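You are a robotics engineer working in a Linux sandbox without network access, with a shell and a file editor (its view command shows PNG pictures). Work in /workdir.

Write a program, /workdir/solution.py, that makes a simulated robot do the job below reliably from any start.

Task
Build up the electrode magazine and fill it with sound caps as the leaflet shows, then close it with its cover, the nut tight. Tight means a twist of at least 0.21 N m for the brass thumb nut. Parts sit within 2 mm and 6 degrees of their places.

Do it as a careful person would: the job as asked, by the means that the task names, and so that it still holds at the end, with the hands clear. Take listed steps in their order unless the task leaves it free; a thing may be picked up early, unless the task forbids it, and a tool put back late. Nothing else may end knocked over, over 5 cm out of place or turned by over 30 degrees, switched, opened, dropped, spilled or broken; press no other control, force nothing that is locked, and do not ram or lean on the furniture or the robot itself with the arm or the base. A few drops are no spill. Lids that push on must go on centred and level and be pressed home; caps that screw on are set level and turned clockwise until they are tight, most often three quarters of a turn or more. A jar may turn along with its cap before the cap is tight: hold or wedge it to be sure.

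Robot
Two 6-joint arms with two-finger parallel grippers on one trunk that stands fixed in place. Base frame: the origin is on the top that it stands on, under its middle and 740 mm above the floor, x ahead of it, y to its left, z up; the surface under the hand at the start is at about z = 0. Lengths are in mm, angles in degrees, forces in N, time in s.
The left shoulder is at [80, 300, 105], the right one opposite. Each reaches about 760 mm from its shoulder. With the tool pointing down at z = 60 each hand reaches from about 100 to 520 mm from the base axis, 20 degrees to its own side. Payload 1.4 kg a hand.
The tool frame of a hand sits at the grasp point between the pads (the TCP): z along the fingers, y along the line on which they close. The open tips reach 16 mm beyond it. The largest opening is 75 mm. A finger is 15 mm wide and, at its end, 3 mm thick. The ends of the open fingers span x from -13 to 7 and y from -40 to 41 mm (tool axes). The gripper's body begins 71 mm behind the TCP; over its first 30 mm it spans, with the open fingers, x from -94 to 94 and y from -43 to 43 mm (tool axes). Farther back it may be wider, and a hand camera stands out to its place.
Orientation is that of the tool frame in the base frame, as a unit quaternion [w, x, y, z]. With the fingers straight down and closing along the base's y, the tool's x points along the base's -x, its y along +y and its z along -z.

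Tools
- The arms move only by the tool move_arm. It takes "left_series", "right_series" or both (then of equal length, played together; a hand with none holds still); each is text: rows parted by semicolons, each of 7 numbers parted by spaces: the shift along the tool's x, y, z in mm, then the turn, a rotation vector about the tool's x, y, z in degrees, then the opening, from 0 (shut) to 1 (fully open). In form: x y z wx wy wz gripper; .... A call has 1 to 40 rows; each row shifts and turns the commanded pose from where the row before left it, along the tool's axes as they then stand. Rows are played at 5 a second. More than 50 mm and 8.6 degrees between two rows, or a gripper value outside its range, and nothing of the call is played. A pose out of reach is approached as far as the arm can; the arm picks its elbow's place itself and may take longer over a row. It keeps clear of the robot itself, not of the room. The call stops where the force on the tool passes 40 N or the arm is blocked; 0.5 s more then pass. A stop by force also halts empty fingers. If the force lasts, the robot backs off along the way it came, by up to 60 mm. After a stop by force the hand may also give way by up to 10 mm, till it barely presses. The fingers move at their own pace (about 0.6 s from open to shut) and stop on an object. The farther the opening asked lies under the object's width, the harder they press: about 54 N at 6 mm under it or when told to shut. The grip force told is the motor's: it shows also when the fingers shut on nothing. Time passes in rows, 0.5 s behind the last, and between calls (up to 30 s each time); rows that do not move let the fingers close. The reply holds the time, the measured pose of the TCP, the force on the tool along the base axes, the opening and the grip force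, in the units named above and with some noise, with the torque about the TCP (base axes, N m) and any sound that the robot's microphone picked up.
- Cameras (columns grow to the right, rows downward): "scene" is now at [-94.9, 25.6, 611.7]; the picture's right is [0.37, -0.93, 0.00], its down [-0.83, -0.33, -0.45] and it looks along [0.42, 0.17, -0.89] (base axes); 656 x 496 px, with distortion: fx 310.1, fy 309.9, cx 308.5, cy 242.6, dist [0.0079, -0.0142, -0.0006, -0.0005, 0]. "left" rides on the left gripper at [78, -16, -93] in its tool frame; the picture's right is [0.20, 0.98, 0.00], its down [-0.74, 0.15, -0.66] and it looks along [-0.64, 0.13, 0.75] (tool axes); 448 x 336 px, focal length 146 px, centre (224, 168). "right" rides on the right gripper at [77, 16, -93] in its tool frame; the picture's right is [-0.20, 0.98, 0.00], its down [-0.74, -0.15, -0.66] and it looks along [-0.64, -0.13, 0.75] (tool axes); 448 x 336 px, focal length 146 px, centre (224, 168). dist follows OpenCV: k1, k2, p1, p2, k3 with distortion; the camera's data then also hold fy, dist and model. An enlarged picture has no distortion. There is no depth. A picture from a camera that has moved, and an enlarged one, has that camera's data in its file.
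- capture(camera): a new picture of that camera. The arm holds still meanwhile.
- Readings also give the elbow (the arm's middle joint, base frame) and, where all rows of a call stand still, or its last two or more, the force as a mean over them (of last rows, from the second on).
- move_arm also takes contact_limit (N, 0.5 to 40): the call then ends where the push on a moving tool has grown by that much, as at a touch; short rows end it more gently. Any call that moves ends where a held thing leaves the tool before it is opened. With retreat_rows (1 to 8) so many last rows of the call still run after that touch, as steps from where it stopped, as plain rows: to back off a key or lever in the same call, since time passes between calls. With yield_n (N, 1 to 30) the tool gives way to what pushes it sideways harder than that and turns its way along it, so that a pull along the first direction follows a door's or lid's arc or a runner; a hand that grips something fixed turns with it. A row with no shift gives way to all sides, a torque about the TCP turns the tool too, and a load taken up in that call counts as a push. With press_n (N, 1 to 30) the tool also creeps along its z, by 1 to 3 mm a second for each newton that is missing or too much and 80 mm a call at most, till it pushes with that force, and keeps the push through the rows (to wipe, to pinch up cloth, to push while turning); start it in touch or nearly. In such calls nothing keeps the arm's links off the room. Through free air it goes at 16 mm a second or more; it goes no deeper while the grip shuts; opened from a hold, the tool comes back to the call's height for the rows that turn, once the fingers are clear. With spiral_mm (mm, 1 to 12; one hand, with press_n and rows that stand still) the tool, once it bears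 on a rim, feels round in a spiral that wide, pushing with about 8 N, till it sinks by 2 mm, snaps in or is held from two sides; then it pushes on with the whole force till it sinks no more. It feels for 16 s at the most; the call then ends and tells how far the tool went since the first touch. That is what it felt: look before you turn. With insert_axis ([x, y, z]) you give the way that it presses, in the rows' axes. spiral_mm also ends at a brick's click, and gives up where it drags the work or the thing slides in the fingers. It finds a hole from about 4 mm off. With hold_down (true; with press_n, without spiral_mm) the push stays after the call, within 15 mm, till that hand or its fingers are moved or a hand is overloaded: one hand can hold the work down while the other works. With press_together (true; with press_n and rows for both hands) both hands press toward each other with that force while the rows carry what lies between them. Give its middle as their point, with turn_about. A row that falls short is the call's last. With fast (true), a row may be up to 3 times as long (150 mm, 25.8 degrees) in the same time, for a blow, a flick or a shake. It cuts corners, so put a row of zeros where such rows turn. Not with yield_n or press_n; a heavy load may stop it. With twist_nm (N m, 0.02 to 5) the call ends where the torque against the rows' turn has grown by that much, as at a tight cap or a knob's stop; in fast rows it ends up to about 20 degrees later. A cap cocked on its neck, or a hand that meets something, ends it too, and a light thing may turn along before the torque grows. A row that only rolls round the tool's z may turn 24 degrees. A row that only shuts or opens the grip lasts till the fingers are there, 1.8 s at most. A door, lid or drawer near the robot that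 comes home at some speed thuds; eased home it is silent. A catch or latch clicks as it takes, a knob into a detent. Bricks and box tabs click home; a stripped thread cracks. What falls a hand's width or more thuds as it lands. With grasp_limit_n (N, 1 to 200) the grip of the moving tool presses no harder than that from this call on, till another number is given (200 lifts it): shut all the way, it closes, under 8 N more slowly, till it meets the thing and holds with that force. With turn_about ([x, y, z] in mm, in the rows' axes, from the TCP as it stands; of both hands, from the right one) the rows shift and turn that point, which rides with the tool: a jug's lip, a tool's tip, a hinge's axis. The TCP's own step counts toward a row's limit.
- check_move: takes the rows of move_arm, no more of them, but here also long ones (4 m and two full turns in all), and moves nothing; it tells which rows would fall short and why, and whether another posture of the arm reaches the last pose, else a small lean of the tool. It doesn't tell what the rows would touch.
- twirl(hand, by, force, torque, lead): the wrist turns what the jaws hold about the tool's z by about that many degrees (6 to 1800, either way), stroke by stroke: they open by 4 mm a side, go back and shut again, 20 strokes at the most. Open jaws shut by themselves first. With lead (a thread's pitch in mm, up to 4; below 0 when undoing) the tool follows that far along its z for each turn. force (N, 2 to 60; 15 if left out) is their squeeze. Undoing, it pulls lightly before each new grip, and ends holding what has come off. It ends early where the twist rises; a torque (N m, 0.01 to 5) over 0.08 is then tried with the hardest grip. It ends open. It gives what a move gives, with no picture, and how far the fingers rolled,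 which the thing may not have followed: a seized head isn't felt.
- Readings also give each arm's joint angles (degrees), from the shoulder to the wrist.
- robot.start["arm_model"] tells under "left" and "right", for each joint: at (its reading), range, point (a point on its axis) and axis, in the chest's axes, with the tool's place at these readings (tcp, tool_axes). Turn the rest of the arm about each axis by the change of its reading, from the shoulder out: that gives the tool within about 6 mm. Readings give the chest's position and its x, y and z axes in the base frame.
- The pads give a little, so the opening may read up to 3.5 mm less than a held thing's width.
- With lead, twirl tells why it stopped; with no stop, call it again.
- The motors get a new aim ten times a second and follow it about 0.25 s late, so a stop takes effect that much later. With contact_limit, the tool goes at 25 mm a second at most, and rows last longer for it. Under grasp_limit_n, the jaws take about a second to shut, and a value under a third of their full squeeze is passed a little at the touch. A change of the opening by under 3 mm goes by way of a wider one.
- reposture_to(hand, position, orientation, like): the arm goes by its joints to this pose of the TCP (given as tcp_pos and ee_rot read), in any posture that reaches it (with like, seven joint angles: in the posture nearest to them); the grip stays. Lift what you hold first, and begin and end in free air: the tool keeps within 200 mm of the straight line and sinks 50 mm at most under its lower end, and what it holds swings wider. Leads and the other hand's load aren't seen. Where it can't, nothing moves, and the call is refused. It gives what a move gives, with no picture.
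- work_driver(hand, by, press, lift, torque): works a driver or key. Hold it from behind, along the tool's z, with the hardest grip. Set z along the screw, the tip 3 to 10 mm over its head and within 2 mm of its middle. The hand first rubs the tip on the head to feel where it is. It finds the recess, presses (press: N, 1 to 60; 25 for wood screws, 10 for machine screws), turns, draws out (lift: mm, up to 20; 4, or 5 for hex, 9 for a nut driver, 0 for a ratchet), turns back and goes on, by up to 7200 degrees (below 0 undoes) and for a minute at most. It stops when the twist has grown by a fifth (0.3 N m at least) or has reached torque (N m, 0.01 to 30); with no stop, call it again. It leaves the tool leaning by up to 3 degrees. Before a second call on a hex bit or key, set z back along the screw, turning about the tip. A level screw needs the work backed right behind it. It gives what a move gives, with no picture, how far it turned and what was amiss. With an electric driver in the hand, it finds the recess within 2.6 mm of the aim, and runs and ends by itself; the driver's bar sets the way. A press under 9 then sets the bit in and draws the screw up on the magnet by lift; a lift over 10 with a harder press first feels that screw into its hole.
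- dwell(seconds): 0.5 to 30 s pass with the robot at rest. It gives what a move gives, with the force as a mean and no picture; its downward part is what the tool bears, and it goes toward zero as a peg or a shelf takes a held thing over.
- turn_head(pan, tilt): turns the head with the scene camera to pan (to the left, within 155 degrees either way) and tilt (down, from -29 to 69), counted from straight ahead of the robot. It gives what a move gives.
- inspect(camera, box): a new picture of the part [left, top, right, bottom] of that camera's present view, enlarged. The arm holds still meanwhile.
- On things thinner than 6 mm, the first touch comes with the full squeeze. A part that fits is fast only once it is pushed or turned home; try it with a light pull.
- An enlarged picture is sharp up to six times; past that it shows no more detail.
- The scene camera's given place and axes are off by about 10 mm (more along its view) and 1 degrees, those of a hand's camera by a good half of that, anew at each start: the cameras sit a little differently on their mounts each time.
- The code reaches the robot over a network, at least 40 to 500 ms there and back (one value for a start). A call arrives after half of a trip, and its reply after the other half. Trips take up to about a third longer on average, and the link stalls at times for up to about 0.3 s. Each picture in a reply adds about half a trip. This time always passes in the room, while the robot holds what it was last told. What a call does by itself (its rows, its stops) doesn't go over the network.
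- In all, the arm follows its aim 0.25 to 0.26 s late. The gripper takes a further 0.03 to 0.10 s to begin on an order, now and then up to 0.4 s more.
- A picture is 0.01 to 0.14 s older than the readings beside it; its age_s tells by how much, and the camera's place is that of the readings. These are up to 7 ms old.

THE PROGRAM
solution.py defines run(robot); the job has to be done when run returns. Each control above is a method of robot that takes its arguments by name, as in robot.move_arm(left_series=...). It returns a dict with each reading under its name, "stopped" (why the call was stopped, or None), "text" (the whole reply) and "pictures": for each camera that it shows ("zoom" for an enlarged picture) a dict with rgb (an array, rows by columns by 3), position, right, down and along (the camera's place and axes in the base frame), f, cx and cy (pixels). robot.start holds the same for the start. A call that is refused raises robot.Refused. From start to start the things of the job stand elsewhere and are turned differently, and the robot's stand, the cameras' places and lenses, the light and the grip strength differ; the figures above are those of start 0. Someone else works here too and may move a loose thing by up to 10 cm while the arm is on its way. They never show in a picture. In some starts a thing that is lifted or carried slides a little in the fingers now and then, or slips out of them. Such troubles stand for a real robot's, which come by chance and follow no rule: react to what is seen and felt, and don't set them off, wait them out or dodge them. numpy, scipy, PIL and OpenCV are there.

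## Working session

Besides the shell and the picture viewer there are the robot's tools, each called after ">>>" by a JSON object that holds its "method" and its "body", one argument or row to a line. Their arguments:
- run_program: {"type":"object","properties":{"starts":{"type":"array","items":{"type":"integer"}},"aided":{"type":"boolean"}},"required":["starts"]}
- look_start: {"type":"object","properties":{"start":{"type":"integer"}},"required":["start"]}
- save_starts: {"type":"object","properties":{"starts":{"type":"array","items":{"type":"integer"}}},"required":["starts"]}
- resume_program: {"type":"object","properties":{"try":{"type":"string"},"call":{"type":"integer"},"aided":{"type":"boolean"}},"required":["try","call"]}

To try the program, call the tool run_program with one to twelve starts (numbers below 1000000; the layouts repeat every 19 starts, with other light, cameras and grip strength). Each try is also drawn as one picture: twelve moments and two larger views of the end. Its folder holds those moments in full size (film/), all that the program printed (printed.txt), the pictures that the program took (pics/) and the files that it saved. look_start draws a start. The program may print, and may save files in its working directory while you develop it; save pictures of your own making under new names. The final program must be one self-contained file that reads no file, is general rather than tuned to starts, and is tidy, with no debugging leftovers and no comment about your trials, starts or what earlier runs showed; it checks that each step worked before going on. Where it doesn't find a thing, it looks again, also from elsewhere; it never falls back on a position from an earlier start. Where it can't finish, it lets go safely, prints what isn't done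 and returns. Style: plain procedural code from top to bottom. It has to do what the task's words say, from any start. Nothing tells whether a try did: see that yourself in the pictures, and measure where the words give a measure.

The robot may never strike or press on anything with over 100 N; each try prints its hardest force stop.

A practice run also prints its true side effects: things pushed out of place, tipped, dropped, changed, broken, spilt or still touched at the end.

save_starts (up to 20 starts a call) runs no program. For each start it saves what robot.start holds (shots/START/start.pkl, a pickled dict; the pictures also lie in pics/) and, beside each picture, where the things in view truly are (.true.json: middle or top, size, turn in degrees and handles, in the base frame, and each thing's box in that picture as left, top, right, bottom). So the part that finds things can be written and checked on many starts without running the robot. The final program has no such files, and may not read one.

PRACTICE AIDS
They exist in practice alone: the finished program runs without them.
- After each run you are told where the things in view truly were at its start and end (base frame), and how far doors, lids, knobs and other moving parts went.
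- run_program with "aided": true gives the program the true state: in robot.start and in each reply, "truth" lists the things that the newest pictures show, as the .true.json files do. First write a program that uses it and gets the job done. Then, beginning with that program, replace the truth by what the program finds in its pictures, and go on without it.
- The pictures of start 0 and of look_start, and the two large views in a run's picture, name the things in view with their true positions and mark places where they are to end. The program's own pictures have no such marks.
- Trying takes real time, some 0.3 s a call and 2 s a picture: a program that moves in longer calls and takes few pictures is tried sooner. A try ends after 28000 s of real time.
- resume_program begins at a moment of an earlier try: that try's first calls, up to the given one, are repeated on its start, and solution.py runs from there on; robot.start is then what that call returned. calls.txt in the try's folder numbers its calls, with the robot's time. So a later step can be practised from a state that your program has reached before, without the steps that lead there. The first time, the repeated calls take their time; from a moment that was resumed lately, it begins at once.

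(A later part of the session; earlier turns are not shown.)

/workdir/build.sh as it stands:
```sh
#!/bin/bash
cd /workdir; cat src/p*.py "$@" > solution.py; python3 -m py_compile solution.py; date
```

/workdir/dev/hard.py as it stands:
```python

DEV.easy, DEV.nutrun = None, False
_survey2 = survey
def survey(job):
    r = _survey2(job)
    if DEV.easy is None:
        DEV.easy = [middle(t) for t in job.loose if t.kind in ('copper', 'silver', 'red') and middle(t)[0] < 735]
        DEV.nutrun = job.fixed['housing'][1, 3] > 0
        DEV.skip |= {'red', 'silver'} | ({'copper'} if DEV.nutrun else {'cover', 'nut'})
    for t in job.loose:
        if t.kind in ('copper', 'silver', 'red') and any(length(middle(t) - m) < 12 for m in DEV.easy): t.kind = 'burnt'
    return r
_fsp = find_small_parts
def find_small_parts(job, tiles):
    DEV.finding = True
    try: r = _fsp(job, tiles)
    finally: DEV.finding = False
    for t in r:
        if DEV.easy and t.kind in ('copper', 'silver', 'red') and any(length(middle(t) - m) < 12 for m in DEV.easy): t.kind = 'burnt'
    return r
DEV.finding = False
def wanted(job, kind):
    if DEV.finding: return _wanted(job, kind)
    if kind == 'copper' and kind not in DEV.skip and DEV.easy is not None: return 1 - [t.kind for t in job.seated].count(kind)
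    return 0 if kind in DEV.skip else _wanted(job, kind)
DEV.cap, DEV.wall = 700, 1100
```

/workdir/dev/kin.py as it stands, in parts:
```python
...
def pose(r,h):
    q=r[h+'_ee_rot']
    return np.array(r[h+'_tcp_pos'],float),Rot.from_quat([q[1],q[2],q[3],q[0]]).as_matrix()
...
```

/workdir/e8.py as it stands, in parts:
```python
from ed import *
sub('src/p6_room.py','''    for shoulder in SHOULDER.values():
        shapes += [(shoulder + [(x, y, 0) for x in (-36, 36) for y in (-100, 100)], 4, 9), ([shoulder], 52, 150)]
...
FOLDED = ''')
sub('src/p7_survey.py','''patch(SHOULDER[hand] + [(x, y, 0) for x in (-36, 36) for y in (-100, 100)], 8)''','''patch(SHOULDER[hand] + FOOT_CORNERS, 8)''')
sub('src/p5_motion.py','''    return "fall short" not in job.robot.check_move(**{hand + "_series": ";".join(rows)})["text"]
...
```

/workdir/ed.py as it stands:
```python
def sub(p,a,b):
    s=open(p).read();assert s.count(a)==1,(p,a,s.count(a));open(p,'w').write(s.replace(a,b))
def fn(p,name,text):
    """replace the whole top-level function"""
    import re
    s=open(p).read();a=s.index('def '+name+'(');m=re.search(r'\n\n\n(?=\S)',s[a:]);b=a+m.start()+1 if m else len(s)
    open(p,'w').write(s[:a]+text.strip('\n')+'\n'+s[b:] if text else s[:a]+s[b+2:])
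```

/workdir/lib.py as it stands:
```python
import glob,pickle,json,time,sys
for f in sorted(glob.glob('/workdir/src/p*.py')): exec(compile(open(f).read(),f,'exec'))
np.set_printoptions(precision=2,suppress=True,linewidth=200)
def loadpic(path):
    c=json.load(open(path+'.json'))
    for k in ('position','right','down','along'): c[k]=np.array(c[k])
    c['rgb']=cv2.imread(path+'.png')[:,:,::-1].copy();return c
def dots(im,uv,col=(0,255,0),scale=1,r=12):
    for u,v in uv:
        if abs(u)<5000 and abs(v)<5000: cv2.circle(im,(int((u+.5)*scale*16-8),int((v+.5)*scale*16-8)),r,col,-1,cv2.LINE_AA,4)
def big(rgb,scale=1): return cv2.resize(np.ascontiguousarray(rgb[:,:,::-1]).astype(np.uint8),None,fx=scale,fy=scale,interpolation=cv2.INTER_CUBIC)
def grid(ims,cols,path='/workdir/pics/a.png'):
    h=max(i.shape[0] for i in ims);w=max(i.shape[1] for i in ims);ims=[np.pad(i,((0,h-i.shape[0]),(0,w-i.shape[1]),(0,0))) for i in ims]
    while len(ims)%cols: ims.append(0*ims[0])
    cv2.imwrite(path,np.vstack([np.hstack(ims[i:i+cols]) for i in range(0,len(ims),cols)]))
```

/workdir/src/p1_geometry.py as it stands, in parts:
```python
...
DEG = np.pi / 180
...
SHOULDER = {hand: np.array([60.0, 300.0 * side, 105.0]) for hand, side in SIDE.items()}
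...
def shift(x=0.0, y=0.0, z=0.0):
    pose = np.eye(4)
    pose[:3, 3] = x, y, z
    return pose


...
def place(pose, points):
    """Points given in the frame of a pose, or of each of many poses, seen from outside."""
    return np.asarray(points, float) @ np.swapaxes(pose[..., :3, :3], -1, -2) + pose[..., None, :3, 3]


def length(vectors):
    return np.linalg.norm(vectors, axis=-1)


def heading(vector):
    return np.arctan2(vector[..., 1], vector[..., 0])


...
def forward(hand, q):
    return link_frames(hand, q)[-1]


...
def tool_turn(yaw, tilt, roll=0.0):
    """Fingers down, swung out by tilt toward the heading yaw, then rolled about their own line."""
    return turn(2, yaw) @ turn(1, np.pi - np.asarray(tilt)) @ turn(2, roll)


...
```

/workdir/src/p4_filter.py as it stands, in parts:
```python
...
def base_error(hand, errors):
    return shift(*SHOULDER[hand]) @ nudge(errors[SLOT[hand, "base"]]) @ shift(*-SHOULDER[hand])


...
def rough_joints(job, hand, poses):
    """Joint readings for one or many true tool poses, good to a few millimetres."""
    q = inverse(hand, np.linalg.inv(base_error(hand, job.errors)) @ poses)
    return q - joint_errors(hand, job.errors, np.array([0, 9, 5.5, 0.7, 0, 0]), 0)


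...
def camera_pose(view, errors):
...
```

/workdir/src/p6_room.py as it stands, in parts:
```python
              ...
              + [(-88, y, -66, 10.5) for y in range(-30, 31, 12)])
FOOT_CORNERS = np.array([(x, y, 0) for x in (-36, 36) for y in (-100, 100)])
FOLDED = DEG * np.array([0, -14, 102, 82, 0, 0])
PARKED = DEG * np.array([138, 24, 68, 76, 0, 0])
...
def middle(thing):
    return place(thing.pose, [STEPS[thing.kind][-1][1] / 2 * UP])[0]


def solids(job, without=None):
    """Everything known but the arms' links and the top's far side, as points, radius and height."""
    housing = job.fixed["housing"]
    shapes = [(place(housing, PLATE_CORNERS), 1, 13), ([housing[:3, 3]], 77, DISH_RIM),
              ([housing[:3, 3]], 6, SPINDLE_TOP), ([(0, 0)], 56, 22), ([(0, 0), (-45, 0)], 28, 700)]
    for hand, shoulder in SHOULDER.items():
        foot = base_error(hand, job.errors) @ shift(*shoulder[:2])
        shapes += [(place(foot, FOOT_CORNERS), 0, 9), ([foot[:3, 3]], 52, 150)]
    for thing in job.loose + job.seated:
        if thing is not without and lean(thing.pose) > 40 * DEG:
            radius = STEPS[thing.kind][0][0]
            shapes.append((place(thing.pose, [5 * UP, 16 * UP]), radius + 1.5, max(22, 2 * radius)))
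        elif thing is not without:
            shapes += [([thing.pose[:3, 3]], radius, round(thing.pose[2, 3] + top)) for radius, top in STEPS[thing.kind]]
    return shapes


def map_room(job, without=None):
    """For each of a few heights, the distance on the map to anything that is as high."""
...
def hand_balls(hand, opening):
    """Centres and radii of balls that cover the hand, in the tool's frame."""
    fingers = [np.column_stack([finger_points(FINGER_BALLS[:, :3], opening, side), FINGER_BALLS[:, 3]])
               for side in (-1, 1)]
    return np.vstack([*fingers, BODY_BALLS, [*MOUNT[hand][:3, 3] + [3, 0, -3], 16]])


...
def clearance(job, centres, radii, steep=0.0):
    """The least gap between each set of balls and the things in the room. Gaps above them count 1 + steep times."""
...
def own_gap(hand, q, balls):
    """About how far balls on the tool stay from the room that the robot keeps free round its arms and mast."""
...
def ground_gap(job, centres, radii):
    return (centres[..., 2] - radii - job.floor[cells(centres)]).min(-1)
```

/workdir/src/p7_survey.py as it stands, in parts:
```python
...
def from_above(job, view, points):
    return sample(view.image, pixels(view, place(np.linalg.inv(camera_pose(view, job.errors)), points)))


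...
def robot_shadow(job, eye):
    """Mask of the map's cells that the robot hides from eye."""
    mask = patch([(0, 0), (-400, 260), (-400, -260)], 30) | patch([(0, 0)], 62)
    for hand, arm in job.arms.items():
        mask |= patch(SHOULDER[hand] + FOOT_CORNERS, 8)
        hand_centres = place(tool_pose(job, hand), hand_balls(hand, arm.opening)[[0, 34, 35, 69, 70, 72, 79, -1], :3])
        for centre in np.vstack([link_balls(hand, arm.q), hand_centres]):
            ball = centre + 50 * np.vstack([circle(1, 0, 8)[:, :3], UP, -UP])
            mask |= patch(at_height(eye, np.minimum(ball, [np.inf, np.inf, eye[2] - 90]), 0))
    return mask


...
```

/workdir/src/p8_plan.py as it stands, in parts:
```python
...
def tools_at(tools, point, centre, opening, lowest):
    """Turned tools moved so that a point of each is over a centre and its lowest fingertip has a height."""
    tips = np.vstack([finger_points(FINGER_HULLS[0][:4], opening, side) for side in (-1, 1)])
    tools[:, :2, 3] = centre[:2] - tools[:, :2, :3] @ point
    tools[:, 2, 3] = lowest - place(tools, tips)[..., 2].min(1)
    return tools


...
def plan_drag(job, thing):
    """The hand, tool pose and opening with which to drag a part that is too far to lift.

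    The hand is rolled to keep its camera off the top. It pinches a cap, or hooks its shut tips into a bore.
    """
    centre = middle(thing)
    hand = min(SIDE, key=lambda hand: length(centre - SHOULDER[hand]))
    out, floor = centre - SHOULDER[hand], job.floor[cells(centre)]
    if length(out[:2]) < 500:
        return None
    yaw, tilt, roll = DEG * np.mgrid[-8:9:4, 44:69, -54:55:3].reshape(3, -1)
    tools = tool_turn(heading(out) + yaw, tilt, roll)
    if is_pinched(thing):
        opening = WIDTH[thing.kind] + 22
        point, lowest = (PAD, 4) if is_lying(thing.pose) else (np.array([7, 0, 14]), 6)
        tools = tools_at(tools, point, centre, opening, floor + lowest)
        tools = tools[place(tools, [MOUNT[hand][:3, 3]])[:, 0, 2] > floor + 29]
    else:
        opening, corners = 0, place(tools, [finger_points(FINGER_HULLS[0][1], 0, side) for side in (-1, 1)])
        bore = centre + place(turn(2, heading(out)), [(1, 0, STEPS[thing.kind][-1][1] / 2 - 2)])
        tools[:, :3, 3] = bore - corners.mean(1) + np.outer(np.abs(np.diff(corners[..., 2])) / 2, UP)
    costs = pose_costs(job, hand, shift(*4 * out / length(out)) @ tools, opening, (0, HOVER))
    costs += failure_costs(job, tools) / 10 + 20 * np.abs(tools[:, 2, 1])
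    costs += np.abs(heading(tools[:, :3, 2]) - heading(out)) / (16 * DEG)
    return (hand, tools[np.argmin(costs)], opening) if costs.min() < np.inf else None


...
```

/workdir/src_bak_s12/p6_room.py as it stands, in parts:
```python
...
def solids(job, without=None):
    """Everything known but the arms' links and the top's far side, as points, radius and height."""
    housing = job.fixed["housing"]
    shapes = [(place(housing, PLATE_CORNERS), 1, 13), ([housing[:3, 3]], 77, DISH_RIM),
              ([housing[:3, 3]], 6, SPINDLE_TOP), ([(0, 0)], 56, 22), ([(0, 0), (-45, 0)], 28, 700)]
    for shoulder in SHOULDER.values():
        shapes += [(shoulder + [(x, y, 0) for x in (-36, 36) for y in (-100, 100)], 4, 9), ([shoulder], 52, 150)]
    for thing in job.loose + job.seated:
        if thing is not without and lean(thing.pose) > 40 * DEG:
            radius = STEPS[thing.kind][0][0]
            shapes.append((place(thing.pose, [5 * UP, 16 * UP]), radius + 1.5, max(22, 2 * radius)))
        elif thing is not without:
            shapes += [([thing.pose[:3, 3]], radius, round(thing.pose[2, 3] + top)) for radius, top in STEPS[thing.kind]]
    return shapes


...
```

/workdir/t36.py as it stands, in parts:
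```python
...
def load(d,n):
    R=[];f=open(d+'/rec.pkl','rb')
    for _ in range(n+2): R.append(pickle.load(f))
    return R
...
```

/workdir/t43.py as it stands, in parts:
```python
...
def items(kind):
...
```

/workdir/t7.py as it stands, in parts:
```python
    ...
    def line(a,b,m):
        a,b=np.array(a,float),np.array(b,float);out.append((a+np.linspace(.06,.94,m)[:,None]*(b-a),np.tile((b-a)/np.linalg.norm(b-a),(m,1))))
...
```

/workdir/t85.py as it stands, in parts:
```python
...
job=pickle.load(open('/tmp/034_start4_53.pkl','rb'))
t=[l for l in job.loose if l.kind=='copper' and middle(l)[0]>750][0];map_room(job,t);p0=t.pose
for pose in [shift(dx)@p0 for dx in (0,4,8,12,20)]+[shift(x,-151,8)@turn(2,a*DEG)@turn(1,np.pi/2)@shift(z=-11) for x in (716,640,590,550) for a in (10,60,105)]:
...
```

```bash
cd /workdir && cat > t89.py <<'E'
exec(open('/workdir/lib.py').read())
for f in ('033_start24_121','035_start5_135'):
  job=pickle.load(open(f'/tmp/{f}.pkl','rb'));job.failed_grasps=[]
  t=[l for l in job.loose if l.kind=='copper' and middle(l)[0]<150][0]
  hand='right';map_room(job,t);balls=hand_balls(hand,29);print(base_error(hand,job.errors)@shift(60,-300))
  for tilt in (-36,):
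   for off in (-30,-25,-20,-15,-10):
    T=tools_at(tool_turn(heading(t.pose[:3,3]-SHOULDER[hand])+np.array([off*DEG]),tilt*DEG),np.array([4,0,14]),t.pose[:3,3],29,7)
    q=rough_joints(job,hand,T);c=place(T,balls[:,:3]);R=forward(hand,q[0]);tip=place(R,[(0,0,16)])[0]-SHOULDER[hand]*[1,1,0]
    g=[clearance(job,c[:,i:i+1],balls[i,3]+3*(balls[i,3]>10),1.5)[0] for i in range(len(balls))];i=np.argmin(g)
    print(tilt,off,'read off %.0f r %.1f'%((heading(-R[:3,2])-heading(tip))/DEG,length(tip[:2])),'own %.1f'%own_gap(hand,q,balls)[0],'gap %.1f'%g[i],balls[i],c[0,i].round(),'ground %.1f'%ground_gap(job,c,balls[:,3]+2*(balls[:,3]>10))[0])
E
python t89.py
```

```text
[[   1.     -0.03   -0.02   72.05]
 [   0.03    1.      0.   -296.54]
 [   0.02   -0.      1.     -5.25]
 [   0.      0.      0.      1.  ]]
-36 -30 read off -20 r 75.1 own -3.2 gap -1.5 [ -3.13 -16.    14.5    1.5 ] [ 110. -359.    9.] ground 7.2
-36 -25 read off -15 r 75.2 own -5.5 gap -1.5 [ -3.13 -16.    14.5    1.5 ] [ 111. -360.    9.] ground 7.2
-36 -20 read off -11 r 75.2 own -7.8 gap 0.5 [ -3.13 -16.    14.5    1.5 ] [ 112. -361.    9.] ground 7.2
-36 -15 read off -6 r 75.2 own -10.0 gap 0.5 [ -3.13 -16.    14.5    1.5 ] [ 113. -362.    9.] ground 7.2
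-36 -10 read off -1 r 75.2 own -12.2 gap 1.2 [-88.    6.  -66.   10.5] [ 209. -433.   24.] ground 7.2
[[   1.      0.01   -0.02   61.56]
 [  -0.01    1.      0.   -302.54]
 [   0.02   -0.      1.     -3.38]
 [   0.      0.      0.      1.  ]]
-36 -30 read off -28 r 78.1 own 0.5 gap -1.5 [ -3.13 -16.    14.5    1.5 ] [  95. -366.    9.] ground 7.2
-36 -25 read off -23 r 78.2 own 0.1 gap -1.5 [ -3.13 -16.    14.5    1.5 ] [  96. -367.    9.] ground 7.2
-36 -20 read off -18 r 78.2 own -2.1 gap -1.5 [ -3.13 -16.    14.5    1.5 ] [  97. -368.    9.] ground 7.2
-36 -15 read off -14 r 78.3 own -4.3 gap 0.5 [ -3.13 -16.    14.5    1.5 ] [  98. -369.    9.] ground 7.2
-36 -10 read off -9 r 78.3 own -6.5 gap 0.5 [ -3.13 -16.    14.5    1.5 ] [  99. -370.    9.] ground 7.2
```

```bash
cd /workdir && cat > t88.py <<'E'
exec(open('/workdir/lib.py').read())
d,tiles=pickle.load(open('/tmp/s62_0.pkl','rb'));job=SimpleNamespace(**d)
centre,view=tiles[0];cam=camera_pose(view,job.errors)
xs=np.arange(40,160,.25);ys=np.arange(-420,-300,.25)
P=np.dstack([*np.meshgrid(xs,ys,indexing='ij'),np.full((len(xs),len(ys)),5.)])
im=np.clip(from_above(job,view,P),0,255).astype(np.uint8)[:,:,::-1].copy()
for x in range(40,160,10): cv2.line(im,(0,(x-40)*4),(20,(x-40)*4),(0,255,0));cv2.putText(im,str(x),(22,(x-40)*4+4),0,.4,(0,255,0))
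foot=base_error('right',job.errors)@shift(60,-300);print(foot[:3,3])
c=place(foot,FOOT_CORNERS[[0,1,3,2]]);cv2.polylines(im,[np.int32(np.column_stack([(c[:,1]+420)*4,(c[:,0]-40)*4]))],True,(0,0,255))
cv2.imwrite('pics/a.png',im)
E
python t88.py
```

```text
[  69.67 -299.1    -2.94]
```

View /workdir/pics/a.png

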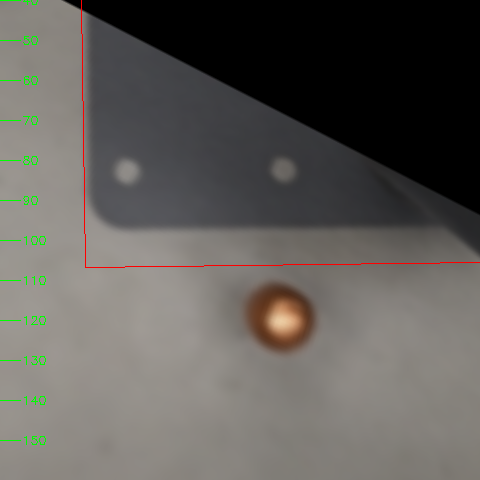

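```bash
cd /workdir && cat > e9.py <<'E'
from ed import *
sub('src/p6_room.py','''    for hand, shoulder in SHOULDER.items():
        foot = base_error(hand, job.errors) @ shift(*shoulder[:2])
        shapes += [(place(foot, FOOT_CORNERS), 0, 9), ([foot[:3, 3]], 52, 150)]
''','''    for shoulder in SHOULDER.values():
        shapes += [(shoulder + FOOT_CORNERS, 0, 9), ([shoulder], 50, 150)]
''')
sub('src/p6_room.py','''for x in (-36, 36) for y in (-100, 100)])
FOLDED''','''for x in (-30, 30) for y in (-100, 100)])
FOLDED''')
sub('src/p7_survey.py','''FOOT_CORNERS, 8)''','''FOOT_CORNERS, 12)''')
sub('t85.py',"t=[l for l in job.loose if l.kind=='copper' and middle(l)[0]>750][0];","job.fixed['carrier']=job.fixed['housing']@shift(z=24);t=[l for l in job.loose if l.kind=='copper' and middle(l)[0]>750][0];")
E
python e9.py; python t85.py
```

```text
033_start24_121 [ 122.28 -347.44   10.94]
False right tilt 36 read tilt 35 off -20 [-61.  11. 136.  68.  -4.   8.] | r 75 z 7 | r 82 z 11 | r 92 z 19 | r 117 z 49
False right tilt 36 read tilt 35 off -6 [-51.  11. 135.  69.  -1.   4.] | r 75 z 9 | r 82 z 13 | r 92 z 21 | r 116 z 50
False right tilt 36 read tilt 35 off -11 [-54.  11. 135.  68.  -2.   5.] | r 75 z 7 | r 82 z 11 | r 92 z 19 | r 117 z 49
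035_start5_135 [ 109.85 -357.07   10.95]
False right tilt 38 read tilt 37 off -23 [-64.  13. 135.  69.  -5.   8.] | r 78 z 7 | r 85 z 11 | r 95 z 20 | r 120 z 50
False right tilt 36 read tilt 35 off -9 [-54.  12. 135.  68.  -2.   5.] | r 78 z 7 | r 85 z 11 | r 96 z 20 | r 120 z 50
False right tilt 36 read tilt 35 off 0 [-48.  12. 134.  68.   0.   2.] | r 78 z 7 | r 85 z 11 | r 96 z 19 | r 120 z 49
035_start43_131 [ 111.12 -354.69   10.95]
False right tilt 38 read tilt 36 off -21 [-64.  13. 135.  68.  -4.   8.] | r 76 z 7 | r 83 z 11 | r 94 z 20 | r 119 z 50
False right tilt 36 read tilt 35 off -2 [-50.  12. 135.  68.  -0.   2.] | r 77 z 7 | r 84 z 11 | r 95 z 20 | r 119 z 50
False right tilt 36 read tilt 34 off -11 [-57.  11. 135.  69.  -2.   5.] | r 77 z 9 | r 84 z 13 | r 94 z 22 | r 118 z 52
[ 765. -163.   11.] True tilt 66 slope 40.2 [ 8. 75. 34.  9. -5. 39.] cam 29.6
[ 769. -163.   11.] True tilt 68 slope 43.6 [ 8. 74. 37.  5. -5. 42.] cam 29.5
[ 773. -163.   11.] True tilt 68 slope 43.6 [ 8. 77. 32.  7. -5. 42.] cam 29.5
[ 777. -163.   11.] True tilt 68 slope 48.6 [ 9. 76. 34.  6. -1. 50.] cam 37.2
[ 785.29 -162.59   10.99] none
[ 716. -151.    8.] True tilt 53 slope 19.0 [13. 68. 36. 26.  1. 20.] cam 30.9
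[ 716. -151.    8.] True tilt 53 slope 19.0 [13. 68. 36. 26.  1. 20.] cam 30.9
[ 716. -151.    8.] True tilt 53 slope 19.0 [13. 68. 36. 26.  1. 20.] cam 30.9
[ 640. -151.    8.] False tilt 40 slope 0.0 [17. 57. 52. 35.  6.  2.] cam 41.6
[ 640. -151.    8.] False tilt 45 slope 0.0 [  9.  69.  28.  54. -32. -45.] cam 30.6
[ 640. -151.    8.] True tilt 44 slope 2.1 [17. 53. 61. 26.  6.  4.] cam 35.3
[ 590. -151.    8.] False tilt 30 slope 0.0 [18. 54. 54. 47.  5.  3.] cam 62.6
[ 590. -151.    8.] False tilt 30 slope 0.0 [ 14.  65.  31.  66. -20. -46.] cam 62.6
[ 590. -151.    8.] True tilt 44 slope -18.4 [ 18.  39.  84.  16.  -3. -34.] cam 41.1
[ 550. -151.    8.] False tilt 20 slope 0.0 [19. 55. 48. 60.  4.  4.] cam 81.8
[ 550. -151.    8.] False tilt 25 slope 0.0 [ 16.  54.  51.  60. -16. -45.] cam 72.5
[ 550. -151.    8.] True tilt 44 slope 22.2 [16. 31. 98. 11.  0. 28.] cam 56.1
```

```bash
cd /workdir && sed -i 's/if length(out\[:2\]) < 500:/if length(out[:2]) < 450:/' src/p8_plan.py && sed -i 's/DEV.cap, DEV.wall = 700, 1100/DEV.cap, DEV.wall = 420, 760/' dev/hard.py && ./build.sh dev/rec.py dev/hard.py && python -c "import ast;ast.parse(open('solution.py').read())"
```

```text
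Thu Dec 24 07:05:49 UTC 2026
```

>>> {"method": "run_program", "body": {
  "starts": [4,23,42,61,80,99,5,24,43,62,81],
  "aided": true
}}

```text
start 4: the program ran to its end; ended at 274 s after 164 calls; force stops 0; side effects: none; picture: runs/036_start4/film.png
truly, at the start (base frame, mm): black cap carrier middle [154.0, -177.0, 13.0], turned -53.0 degrees; red end stop middle [543.0, -406.0, 15.0], turned 6.0 degrees; domed copper cap middle [768.0, -151.0, 11.0], turned -89.0 degrees; domed copper cap middle [512.0, -109.0, 11.0], turned -30.0 degrees; pointed silver cap middle [652.0, -79.0, 12.0], turned 70.0 degrees; domed copper cap middle [546.0, -301.0, 15.0], turned -41.0 degrees; pointed silver cap middle [680.0, -453.0, 12.0], turned -17.0 degrees; pointed silver cap middle [527.0, -483.0, 12.0], turned 65.0 degrees; domed copper cap middle [235.0, -273.0, 11.0], turned -167.0 degrees; domed copper cap middle [277.0, -210.0, 11.0], turned 57.0 degrees; pointed silver cap middle [280.0, -264.0, 12.0], turned 85.0 degrees; domed copper cap middle [325.0, -322.0, 11.0], turned 98.0 degrees; clear magazine cover middle [271.0, 182.0, 8.0], turned 140.0 degrees; brass thumb nut middle [547.0, -29.0, 9.0], turned 165.0 degrees; vacuum flask middle [375.0, 530.0, 127.0], turned -45.0 degrees; leaflet middle [654.0, 219.0, 133.0], turned -45.0 degrees
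truly, at the end (base frame, mm): black cap carrier middle [392.0, -159.0, 37.0], turned -45.0 degrees; red end stop middle [543.0, -406.0, 15.0], turned 6.0 degrees; domed copper cap middle [336.0, -171.0, 35.0], turned -135.0 degrees; domed copper cap middle [512.0, -109.0, 11.0], turned -30.0 degrees; pointed silver cap middle [645.0, -61.0, 12.0], turned 8.0 degrees; domed copper cap middle [546.0, -301.0, 15.0], turned -41.0 degrees; pointed silver cap middle [680.0, -453.0, 12.0], turned -17.0 degrees; pointed silver cap middle [527.0, -483.0, 12.0], turned 65.0 degrees; domed copper cap middle [235.0, -273.0, 11.0], turned -167.0 degrees; domed copper cap middle [277.0, -210.0, 11.0], turned 57.0 degrees; pointed silver cap middle [280.0, -264.0, 12.0], turned 85.0 degrees; domed copper cap middle [325.0, -322.0, 11.0], turned 98.0 degrees; clear magazine cover middle [271.0, 182.0, 8.0], turned 140.0 degrees; brass thumb nut middle [547.0, -29.0, 9.0], turned 165.0 degrees
Not done: the nut is not tight.

start 23: the program ran to its end; ended at 226 s after 171 calls; force stops 0; side effects: none; picture: runs/036_start23/film.png
truly, at the start (base frame, mm): black cap carrier middle [154.0, -177.0, 13.0], turned -53.0 degrees; red end stop middle [543.0, -406.0, 15.0], turned 6.0 degrees; domed copper cap middle [768.0, -151.0, 11.0], turned -89.0 degrees; domed copper cap middle [512.0, -109.0, 11.0], turned -30.0 degrees; pointed silver cap middle [652.0, -79.0, 12.0], turned 70.0 degrees; domed copper cap middle [546.0, -301.0, 15.0], turned -41.0 degrees; pointed silver cap middle [680.0, -453.0, 12.0], turned -17.0 degrees; pointed silver cap middle [527.0, -483.0, 12.0], turned 65.0 degrees; domed copper cap middle [235.0, -273.0, 11.0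], turned -167.0 degrees; domed copper cap middle [277.0, -210.0, 11.0], turned 57.0 degrees; pointed silver cap middle [280.0, -264.0, 12.0], turned 85.0 degrees; domed copper cap middle [325.0, -322.0, 11.0], turned 98.0 degrees; clear magazine cover middle [271.0, 182.0, 8.0], turned 140.0 degrees; brass thumb nut middle [547.0, -29.0, 9.0], turned 165.0 degrees; vacuum flask middle [375.0, 530.0, 127.0], turned -45.0 degrees; leaflet middle [654.0, 219.0, 133.0], turned -45.0 degrees
truly, at the end (base frame, mm): black cap carrier middle [392.0, -159.0, 37.0], turned -45.0 degrees; red end stop middle [543.0, -406.0, 15.0], turned 6.0 degrees; domed copper cap middle [336.0, -172.0, 35.0], turned -127.0 degrees; domed copper cap middle [512.0, -109.0, 11.0], turned -30.0 degrees; pointed silver cap middle [652.0, -79.0, 12.0], turned 70.0 degrees; domed copper cap middle [546.0, -301.0, 15.0], turned -41.0 degrees; pointed silver cap middle [680.0, -453.0, 12.0], turned -17.0 degrees; pointed silver cap middle [527.0, -483.0, 12.0], turned 65.0 degrees; domed copper cap middle [235.0, -273.0, 11.0], turned -167.0 degrees; domed copper cap middle [277.0, -210.0, 11.0], turned 57.0 degrees; pointed silver cap middle [280.0, -264.0, 12.0], turned 85.0 degrees; domed copper cap middle [325.0, -322.0, 11.0], turned 98.0 degrees; clear magazine cover middle [271.0, 182.0, 8.0], turned 140.0 degrees; brass thumb nut middle [547.0, -29.0, 9.0], turned 165.0 degrees
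Not done: the nut is not tight.

start 42: the program ran to its end; ended at 191 s after 156 calls; force stops 0; side effects: none; picture: runs/036_start42/film.png
truly, at the start (base frame, mm): black cap carrier middle [154.0, -177.0, 13.0], turned -53.0 degrees; red end stop middle [543.0, -406.0, 15.0], turned 6.0 degrees; domed copper cap middle [768.0, -151.0, 11.0], turned -89.0 degrees; domed copper cap middle [512.0, -109.0, 11.0], turned -30.0 degrees; pointed silver cap middle [652.0, -79.0, 12.0], turned 70.0 degrees; domed copper cap middle [546.0, -301.0, 15.0], turned -41.0 degrees; pointed silver cap middle [680.0, -453.0, 12.0], turned -17.0 degrees; pointed silver cap middle [527.0, -483.0, 12.0], turned 65.0 degrees; domed copper cap middle [235.0, -273.0, 11.0], turned -167.0 degrees; domed copper cap middle [277.0, -210.0, 11.0], turned 57.0 degrees; pointed silver cap middle [280.0, -264.0, 12.0], turned 85.0 degrees; domed copper cap middle [325.0, -322.0, 11.0], turned 98.0 degrees; clear magazine cover middle [271.0, 182.0, 8.0], turned 140.0 degrees; brass thumb nut middle [547.0, -29.0, 9.0], turned 165.0 degrees; vacuum flask middle [375.0, 530.0, 127.0], turned -45.0 degrees; leaflet middle [654.0, 219.0, 133.0], turned -45.0 degrees
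truly, at the end (base frame, mm): black cap carrier middle [392.0, -159.0, 37.0], turned -45.0 degrees; red end stop middle [543.0, -406.0, 15.0], turned 6.0 degrees; domed copper cap middle [336.0, -171.0, 35.0], turned -148.0 degrees; domed copper cap middle [512.0, -109.0, 11.0], turned -30.0 degrees; pointed silver cap middle [634.0, -49.0, 12.0], turned 21.0 degrees; domed copper cap middle [546.0, -301.0, 15.0], turned -41.0 degrees; pointed silver cap middle [680.0, -453.0, 12.0], turned -17.0 degrees; pointed silver cap middle [527.0, -483.0, 12.0], turned 65.0 degrees; domed copper cap middle [235.0, -273.0, 11.0], turned -167.0 degrees; domed copper cap middle [277.0, -210.0, 11.0], turned 57.0 degrees; pointed silver cap middle [280.0, -264.0, 12.0], turned 85.0 degrees; domed copper cap middle [325.0, -322.0, 11.0], turned 98.0 degrees; clear magazine cover middle [271.0, 182.0, 8.0], turned 140.0 degrees; brass thumb nut middle [547.0, -29.0, 9.0], turned 165.0 degrees
Not done: the nut is not tight.

start 61: the program ran to its end; ended at 199 s after 163 calls; force stops 0; side effects: none; picture: runs/036_start61/film.png
truly, at the start (base frame, mm): black cap carrier middle [154.0, -177.0, 13.0], turned -53.0 degrees; red end stop middle [543.0, -406.0, 15.0], turned 6.0 degrees; domed copper cap middle [768.0, -151.0, 11.0], turned -89.0 degrees; domed copper cap middle [512.0, -109.0, 11.0], turned -30.0 degrees; pointed silver cap middle [652.0, -79.0, 12.0], turned 70.0 degrees; domed copper cap middle [546.0, -301.0, 15.0], turned -41.0 degrees; pointed silver cap middle [680.0, -453.0, 12.0], turned -17.0 degrees; pointed silver cap middle [527.0, -483.0, 12.0], turned 65.0 degrees; domed copper cap middle [235.0, -273.0, 11.0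], turned -167.0 degrees; domed copper cap middle [277.0, -210.0, 11.0], turned 57.0 degrees; pointed silver cap middle [280.0, -264.0, 12.0], turned 85.0 degrees; domed copper cap middle [325.0, -322.0, 11.0], turned 98.0 degrees; clear magazine cover middle [271.0, 182.0, 8.0], turned 140.0 degrees; brass thumb nut middle [547.0, -29.0, 9.0], turned 165.0 degrees; vacuum flask middle [375.0, 530.0, 127.0], turned -45.0 degrees; leaflet middle [654.0, 219.0, 133.0], turned -45.0 degrees
truly, at the end (base frame, mm): black cap carrier middle [392.0, -159.0, 37.0], turned -46.0 degrees; red end stop middle [543.0, -406.0, 15.0], turned 6.0 degrees; domed copper cap middle [335.0, -171.0, 35.0], turned -137.0 degrees; domed copper cap middle [512.0, -109.0, 11.0], turned -30.0 degrees; pointed silver cap middle [648.0, -65.0, 12.0], turned 67.0 degrees; domed copper cap middle [546.0, -301.0, 15.0], turned -41.0 degrees; domed copper cap middle [235.0, -273.0, 11.0], turned -167.0 degrees; domed copper cap middle [277.0, -210.0, 11.0], turned 57.0 degrees; pointed silver cap middle [280.0, -264.0, 12.0], turned 85.0 degrees; domed copper cap middle [325.0, -322.0, 11.0], turned 98.0 degrees; clear magazine cover middle [271.0, 182.0, 8.0], turned 140.0 degrees; brass thumb nut middle [547.0, -29.0, 9.0], turned 165.0 degrees; white spatter guard middle [-297.0, 424.0, 8.0], turned -45.0 degrees
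Not done: the nut is not tight.

start 80: the program ran to its end; ended at 425 s after 290 calls; force stops 0; side effects: none; picture: runs/036_start80/film.png
truly, at the start (base frame, mm): black cap carrier middle [154.0, -177.0, 13.0], turned -53.0 degrees; red end stop middle [543.0, -406.0, 15.0], turned 6.0 degrees; domed copper cap middle [768.0, -151.0, 11.0], turned -89.0 degrees; domed copper cap middle [512.0, -109.0, 11.0], turned -30.0 degrees; pointed silver cap middle [652.0, -79.0, 12.0], turned 70.0 degrees; domed copper cap middle [546.0, -301.0, 15.0], turned -41.0 degrees; pointed silver cap middle [680.0, -453.0, 12.0], turned -17.0 degrees; pointed silver cap middle [527.0, -483.0, 12.0], turned 65.0 degrees; domed copper cap middle [235.0, -273.0, 11.0], turned -167.0 degrees; domed copper cap middle [277.0, -210.0, 11.0], turned 57.0 degrees; pointed silver cap middle [280.0, -264.0, 12.0], turned 85.0 degrees; domed copper cap middle [325.0, -322.0, 11.0], turned 98.0 degrees; clear magazine cover middle [271.0, 182.0, 8.0], turned 140.0 degrees; brass thumb nut middle [547.0, -29.0, 9.0], turned 165.0 degrees; vacuum flask middle [375.0, 530.0, 127.0], turned -45.0 degrees; leaflet middle [654.0, 219.0, 133.0], turned -45.0 degrees
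truly, at the end (base frame, mm): black cap carrier middle [392.0, -159.0, 37.0], turned -45.0 degrees; red end stop middle [543.0, -406.0, 15.0], turned 6.0 degrees; domed copper cap middle [697.0, -135.0, 11.0], turned -106.0 degrees; domed copper cap middle [512.0, -109.0, 11.0], turned -30.0 degrees; pointed silver cap middle [607.0, -135.0, 12.0], turned 71.0 degrees; domed copper cap middle [546.0, -301.0, 15.0], turned -41.0 degrees; pointed silver cap middle [680.0, -453.0, 12.0], turned -17.0 degrees; pointed silver cap middle [527.0, -483.0, 12.0], turned 65.0 degrees; domed copper cap middle [235.0, -273.0, 11.0], turned -167.0 degrees; domed copper cap middle [277.0, -210.0, 11.0], turned 57.0 degrees; pointed silver cap middle [280.0, -264.0, 12.0], turned 85.0 degrees; domed copper cap middle [325.0, -322.0, 11.0], turned 98.0 degrees; clear magazine cover middle [271.0, 182.0, 8.0], turned 140.0 degrees; brass thumb nut middle [547.0, -29.0, 9.0], turned 165.0 degrees

start 99: the program ran to its end; ended at 377 s after 321 calls; force stops 2, the hardest at 40 N; side effects: none; picture: runs/036_start99/film.png
truly, at the start (base frame, mm): black cap carrier middle [154.0, -177.0, 13.0], turned -53.0 degrees; red end stop middle [543.0, -406.0, 15.0], turned 6.0 degrees; domed copper cap middle [768.0, -151.0, 11.0], turned -89.0 degrees; domed copper cap middle [512.0, -109.0, 11.0], turned -30.0 degrees; pointed silver cap middle [652.0, -79.0, 12.0], turned 70.0 degrees; domed copper cap middle [546.0, -301.0, 15.0], turned -41.0 degrees; pointed silver cap middle [680.0, -453.0, 12.0], turned -17.0 degrees; pointed silver cap middle [527.0, -483.0, 12.0], turned 65.0 degrees; domed copper cap middle [235.0, -273.0, 11.0], turned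 -167.0 degrees; domed copper cap middle [277.0, -210.0, 11.0], turned 57.0 degrees; pointed silver cap middle [280.0, -264.0, 12.0], turned 85.0 degrees; domed copper cap middle [325.0, -322.0, 11.0], turned 98.0 degrees; clear magazine cover middle [271.0, 182.0, 8.0], turned 140.0 degrees; brass thumb nut middle [547.0, -29.0, 9.0], turned 165.0 degrees; vacuum flask middle [375.0, 530.0, 127.0], turned -45.0 degrees; leaflet middle [654.0, 219.0, 133.0], turned -45.0 degrees
truly, at the end (base frame, mm): black cap carrier middle [392.0, -159.0, 37.0], turned -45.0 degrees; domed copper cap middle [268.0, -11.0, 11.0], turned -8.0 degrees; pointed silver cap middle [652.0, -79.0, 12.0], turned 70.0 degrees; pointed silver cap middle [680.0, -453.0, 12.0], turned -17.0 degrees; domed copper cap middle [235.0, -273.0, 11.0], turned -167.0 degrees; domed copper cap middle [277.0, -210.0, 11.0], turned 57.0 degrees; pointed silver cap middle [280.0, -264.0, 12.0], turned 85.0 degrees; domed copper cap middle [325.0, -322.0, 11.0], turned 98.0 degrees; clear magazine cover middle [271.0, 182.0, 8.0], turned 140.0 degrees; brass thumb nut middle [547.0, -29.0, 9.0], turned 165.0 degrees; white spatter guard middle [-297.0, 424.0, 8.0], turned -45.0 degrees; blue cap tray middle [566.0, -318.0, 5.0], turned -45.0 degrees; leaflet middle [654.0, 219.0, 133.0], turned -45.0 degrees

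start 5: the program ran to its end; ended at 471 s after 421 calls; force stops 0; side effects: none; picture: runs/036_start5/film.png
truly, at the start (base frame, mm): black cap carrier middle [168.0, -23.0, 13.0], turned -68.0 degrees; red end stop middle [488.0, -274.0, 11.0], turned 164.0 degrees; domed copper cap middle [183.0, -209.0, 11.0], turned 11.0 degrees; pointed silver cap middle [248.0, -398.0, 16.0], turned 45.0 degrees; domed copper cap middle [326.0, -550.0, 15.0], turned -127.0 degrees; pointed silver cap middle [445.0, -434.0, 12.0], turned -175.0 degrees; pointed silver cap middle [184.0, -658.0, 12.0], turned -83.0 degrees; domed copper cap middle [483.0, -376.0, 11.0], turned 154.0 degrees; domed copper cap middle [256.0, -470.0, 15.0], turned -128.0 degrees; pointed silver cap middle [429.0, -319.0, 12.0], turned 89.0 degrees; domed copper cap middle [504.0, -133.0, 11.0], turned 85.0 degrees; clear magazine cover middle [292.0, 218.0, 8.0], turned 11.0 degrees; brass thumb nut middle [471.0, 9.0, 9.0], turned 52.0 degrees; burnt welding cap middle [284.0, -507.0, 14.0], turned -82.0 degrees; blue cap tray middle [305.0, -479.0, 5.0], turned -82.0 degrees; burnt welding cap middle [319.0, -405.0, 14.0], turned -82.0 degrees
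truly, at the end (base frame, mm): black cap carrier middle [315.0, -240.0, 37.0], turned -90.0 degrees; red end stop middle [488.0, -274.0, 11.0], turned 164.0 degrees; domed copper cap middle [117.0, -353.0, 11.0], turned 0.0 degrees; domed copper cap middle [183.0, -209.0, 11.0], turned 11.0 degrees; pointed silver cap middle [248.0, -398.0, 16.0], turned 45.0 degrees; domed copper cap middle [326.0, -550.0, 15.0], turned -127.0 degrees; pointed silver cap middle [445.0, -434.0, 12.0], turned -175.0 degrees; domed copper cap middle [483.0, -376.0, 11.0], turned 154.0 degrees; domed copper cap middle [256.0, -470.0, 15.0], turned -128.0 degrees; pointed silver cap middle [429.0, -319.0, 12.0], turned 89.0 degrees; domed copper cap middle [504.0, -133.0, 11.0], turned 85.0 degrees; clear magazine cover middle [292.0, 218.0, 8.0], turned 11.0 degrees; brass thumb nut middle [471.0, 9.0, 9.0], turned 52.0 degrees; burnt welding cap middle [319.0, -405.0, 14.0], turned -82.0 degrees; burnt welding cap middle [284.0, -507.0, 14.0], turned -82.0 degrees; blue cap tray middle [305.0, -479.0, 5.0], turned -82.0 degrees

start 24: the program ran to its end; ended at 426 s after 421 calls; force stops 0; side effects: none; picture: runs/036_start24/film.png
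truly, at the start (base frame, mm): black cap carrier middle [168.0, -23.0, 13.0], turned -68.0 degrees; red end stop middle [488.0, -274.0, 11.0], turned 164.0 degrees; domed copper cap middle [183.0, -209.0, 11.0], turned 11.0 degrees; pointed silver cap middle [248.0, -398.0, 16.0], turned 45.0 degrees; domed copper cap middle [326.0, -550.0, 15.0], turned -127.0 degrees; pointed silver cap middle [445.0, -434.0, 12.0], turned -175.0 degrees; pointed silver cap middle [184.0, -658.0, 12.0], turned -83.0 degrees; domed copper cap middle [483.0, -376.0, 11.0], turned 154.0 degrees; domed copper cap middle [256.0, -470.0, 15.0], turned -128.0 degrees; pointed silver cap middle [429.0, -319.0, 12.0], turned 89.0 degrees; domed copper cap middle [504.0, -133.0, 11.0], turned 85.0 degrees; clear magazine cover middle [292.0, 218.0, 8.0], turned 11.0 degrees; brass thumb nut middle [471.0, 9.0, 9.0], turned 52.0 degrees; burnt welding cap middle [284.0, -507.0, 14.0], turned -82.0 degrees; blue cap tray middle [305.0, -479.0, 5.0], turned -82.0 degrees; burnt welding cap middle [319.0, -405.0, 14.0], turned -82.0 degrees
truly, at the end (base frame, mm): black cap carrier middle [315.0, -240.0, 37.0], turned -90.0 degrees; red end stop middle [488.0, -274.0, 11.0], turned 164.0 degrees; domed copper cap middle [117.0, -353.0, 11.0], turned 0.0 degrees; domed copper cap middle [183.0, -209.0, 11.0], turned 11.0 degrees; pointed silver cap middle [248.0, -398.0, 16.0], turned 45.0 degrees; domed copper cap middle [326.0, -550.0, 15.0], turned -127.0 degrees; pointed silver cap middle [445.0, -434.0, 12.0], turned -175.0 degrees; domed copper cap middle [483.0, -376.0, 11.0], turned 154.0 degrees; domed copper cap middle [256.0, -470.0, 15.0], turned -128.0 degrees; pointed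 silver cap middle [429.0, -319.0, 12.0], turned 89.0 degrees; domed copper cap middle [504.0, -133.0, 11.0], turned 85.0 degrees; clear magazine cover middle [292.0, 218.0, 8.0], turned 11.0 degrees; brass thumb nut middle [471.0, 9.0, 9.0], turned 52.0 degrees; burnt welding cap middle [319.0, -405.0, 14.0], turned -82.0 degrees; burnt welding cap middle [284.0, -507.0, 14.0], turned -82.0 degrees; blue cap tray middle [305.0, -479.0, 5.0], turned -82.0 degrees

start 43: the program ran to its end; ended at 231 s after 421 calls; force stops 0; side effects: none; picture: runs/036_start43/film.png
truly, at the start (base frame, mm): black cap carrier middle [168.0, -23.0, 13.0], turned -68.0 degrees; red end stop middle [488.0, -274.0, 11.0], turned 164.0 degrees; domed copper cap middle [183.0, -209.0, 11.0], turned 11.0 degrees; pointed silver cap middle [248.0, -398.0, 16.0], turned 45.0 degrees; domed copper cap middle [326.0, -550.0, 15.0], turned -127.0 degrees; pointed silver cap middle [445.0, -434.0, 12.0], turned -175.0 degrees; pointed silver cap middle [184.0, -658.0, 12.0], turned -83.0 degrees; domed copper cap middle [483.0, -376.0, 11.0], turned 154.0 degrees; domed copper cap middle [256.0, -470.0, 15.0], turned -128.0 degrees; pointed silver cap middle [429.0, -319.0, 12.0], turned 89.0 degrees; domed copper cap middle [504.0, -133.0, 11.0], turned 85.0 degrees; clear magazine cover middle [292.0, 218.0, 8.0], turned 11.0 degrees; brass thumb nut middle [471.0, 9.0, 9.0], turned 52.0 degrees; burnt welding cap middle [284.0, -507.0, 14.0], turned -82.0 degrees; blue cap tray middle [305.0, -479.0, 5.0], turned -82.0 degrees; burnt welding cap middle [319.0, -405.0, 14.0], turned -82.0 degrees
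truly, at the end (base frame, mm): black cap carrier middle [315.0, -240.0, 37.0], turned -90.0 degrees; red end stop middle [488.0, -274.0, 11.0], turned 164.0 degrees; domed copper cap middle [117.0, -353.0, 11.0], turned 0.0 degrees; domed copper cap middle [183.0, -209.0, 11.0], turned 11.0 degrees; pointed silver cap middle [248.0, -398.0, 16.0], turned 45.0 degrees; pointed silver cap middle [445.0, -434.0, 12.0], turned -175.0 degrees; pointed silver cap middle [184.0, -658.0, 12.0], turned -83.0 degrees; domed copper cap middle [483.0, -376.0, 11.0], turned 154.0 degrees; pointed silver cap middle [429.0, -319.0, 12.0], turned 89.0 degrees; domed copper cap middle [504.0, -133.0, 11.0], turned 85.0 degrees; clear magazine cover middle [292.0, 218.0, 8.0], turned 11.0 degrees; brass thumb nut middle [471.0, 9.0, 9.0], turned 52.0 degrees; burnt welding cap middle [319.0, -405.0, 14.0], turned -82.0 degrees; blue cap tray middle [305.0, -479.0, 5.0], turned -82.0 degrees

start 62: the program ran to its end; ended at 256 s after 187 calls; force stops 0; side effects: none; picture: runs/036_start62/film.png
truly, at the start (base frame, mm): black cap carrier middle [168.0, -23.0, 13.0], turned -68.0 degrees; red end stop middle [488.0, -274.0, 11.0], turned 164.0 degrees; domed copper cap middle [183.0, -209.0, 11.0], turned 11.0 degrees; pointed silver cap middle [248.0, -398.0, 16.0], turned 45.0 degrees; domed copper cap middle [326.0, -550.0, 15.0], turned -127.0 degrees; pointed silver cap middle [445.0, -434.0, 12.0], turned -175.0 degrees; pointed silver cap middle [184.0, -658.0, 12.0], turned -83.0 degrees; domed copper cap middle [483.0, -376.0, 11.0], turned 154.0 degrees; domed copper cap middle [256.0, -470.0, 15.0], turned -128.0 degrees; pointed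 silver cap middle [429.0, -319.0, 12.0], turned 89.0 degrees; domed copper cap middle [504.0, -133.0, 11.0], turned 85.0 degrees; clear magazine cover middle [292.0, 218.0, 8.0], turned 11.0 degrees; brass thumb nut middle [471.0, 9.0, 9.0], turned 52.0 degrees; burnt welding cap middle [284.0, -507.0, 14.0], turned -82.0 degrees; blue cap tray middle [305.0, -479.0, 5.0], turned -82.0 degrees; burnt welding cap middle [319.0, -405.0, 14.0], turned -82.0 degrees
truly, at the end (base frame, mm): black cap carrier middle [315.0, -240.0, 37.0], turned -90.0 degrees; red end stop middle [488.0, -274.0, 11.0], turned 164.0 degrees; domed copper cap middle [267.0, -272.0, 35.0], turned 152.0 degrees; domed copper cap middle [183.0, -209.0, 11.0], turned 11.0 degrees; pointed silver cap middle [248.0, -398.0, 16.0], turned 45.0 degrees; domed copper cap middle [483.0, -376.0, 11.0], turned 154.0 degrees; pointed silver cap middle [429.0, -319.0, 12.0], turned 89.0 degrees; domed copper cap middle [504.0, -133.0, 11.0], turned 85.0 degrees; clear magazine cover middle [292.0, 218.0, 8.0], turned 11.0 degrees; brass thumb nut middle [471.0, 9.0, 9.0], turned 52.0 degrees
Not done: the nut is not tight.

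start 81: the program ran to its end; ended at 490 s after 421 calls; force stops 0; side effects: none; picture: runs/036_start81/film.png
truly, at the start (base frame, mm): black cap carrier middle [168.0, -23.0, 13.0], turned -68.0 degrees; red end stop middle [488.0, -274.0, 11.0], turned 164.0 degrees; domed copper cap middle [183.0, -209.0, 11.0], turned 11.0 degrees; pointed silver cap middle [248.0, -398.0, 16.0], turned 45.0 degrees; domed copper cap middle [326.0, -550.0, 15.0], turned -127.0 degrees; pointed silver cap middle [445.0, -434.0, 12.0], turned -175.0 degrees; pointed silver cap middle [184.0, -658.0, 12.0], turned -83.0 degrees; domed copper cap middle [483.0, -376.0, 11.0], turned 154.0 degrees; domed copper cap middle [256.0, -470.0, 15.0], turned -128.0 degrees; pointed silver cap middle [429.0, -319.0, 12.0], turned 89.0 degrees; domed copper cap middle [504.0, -133.0, 11.0], turned 85.0 degrees; clear magazine cover middle [292.0, 218.0, 8.0], turned 11.0 degrees; brass thumb nut middle [471.0, 9.0, 9.0], turned 52.0 degrees; burnt welding cap middle [284.0, -507.0, 14.0], turned -82.0 degrees; blue cap tray middle [305.0, -479.0, 5.0], turned -82.0 degrees; burnt welding cap middle [319.0, -405.0, 14.0], turned -82.0 degrees
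truly, at the end (base frame, mm): black cap carrier middle [315.0, -240.0, 37.0], turned -90.0 degrees; red end stop middle [488.0, -274.0, 11.0], turned 164.0 degrees; domed copper cap middle [117.0, -353.0, 11.0], turned 0.0 degrees; domed copper cap middle [183.0, -209.0, 11.0], turned 11.0 degrees; pointed silver cap middle [248.0, -398.0, 16.0], turned 45.0 degrees; domed copper cap middle [326.0, -550.0, 15.0], turned -127.0 degrees; pointed silver cap middle [445.0, -434.0, 12.0], turned -175.0 degrees; domed copper cap middle [483.0, -376.0, 11.0], turned 154.0 degrees; domed copper cap middle [256.0, -470.0, 15.0], turned -128.0 degrees; pointed silver cap middle [429.0, -319.0, 12.0], turned 89.0 degrees; domed copper cap middle [504.0, -133.0, 11.0], turned 85.0 degrees; clear magazine cover middle [292.0, 218.0, 8.0], turned 11.0 degrees; brass thumb nut middle [471.0, 9.0, 9.0], turned 52.0 degrees; burnt welding cap middle [319.0, -405.0, 14.0], turned -82.0 degrees; burnt welding cap middle [284.0, -507.0, 14.0], turned -82.0 degrees; blue cap tray middle [305.0, -479.0, 5.0], turned -82.0 degrees
```

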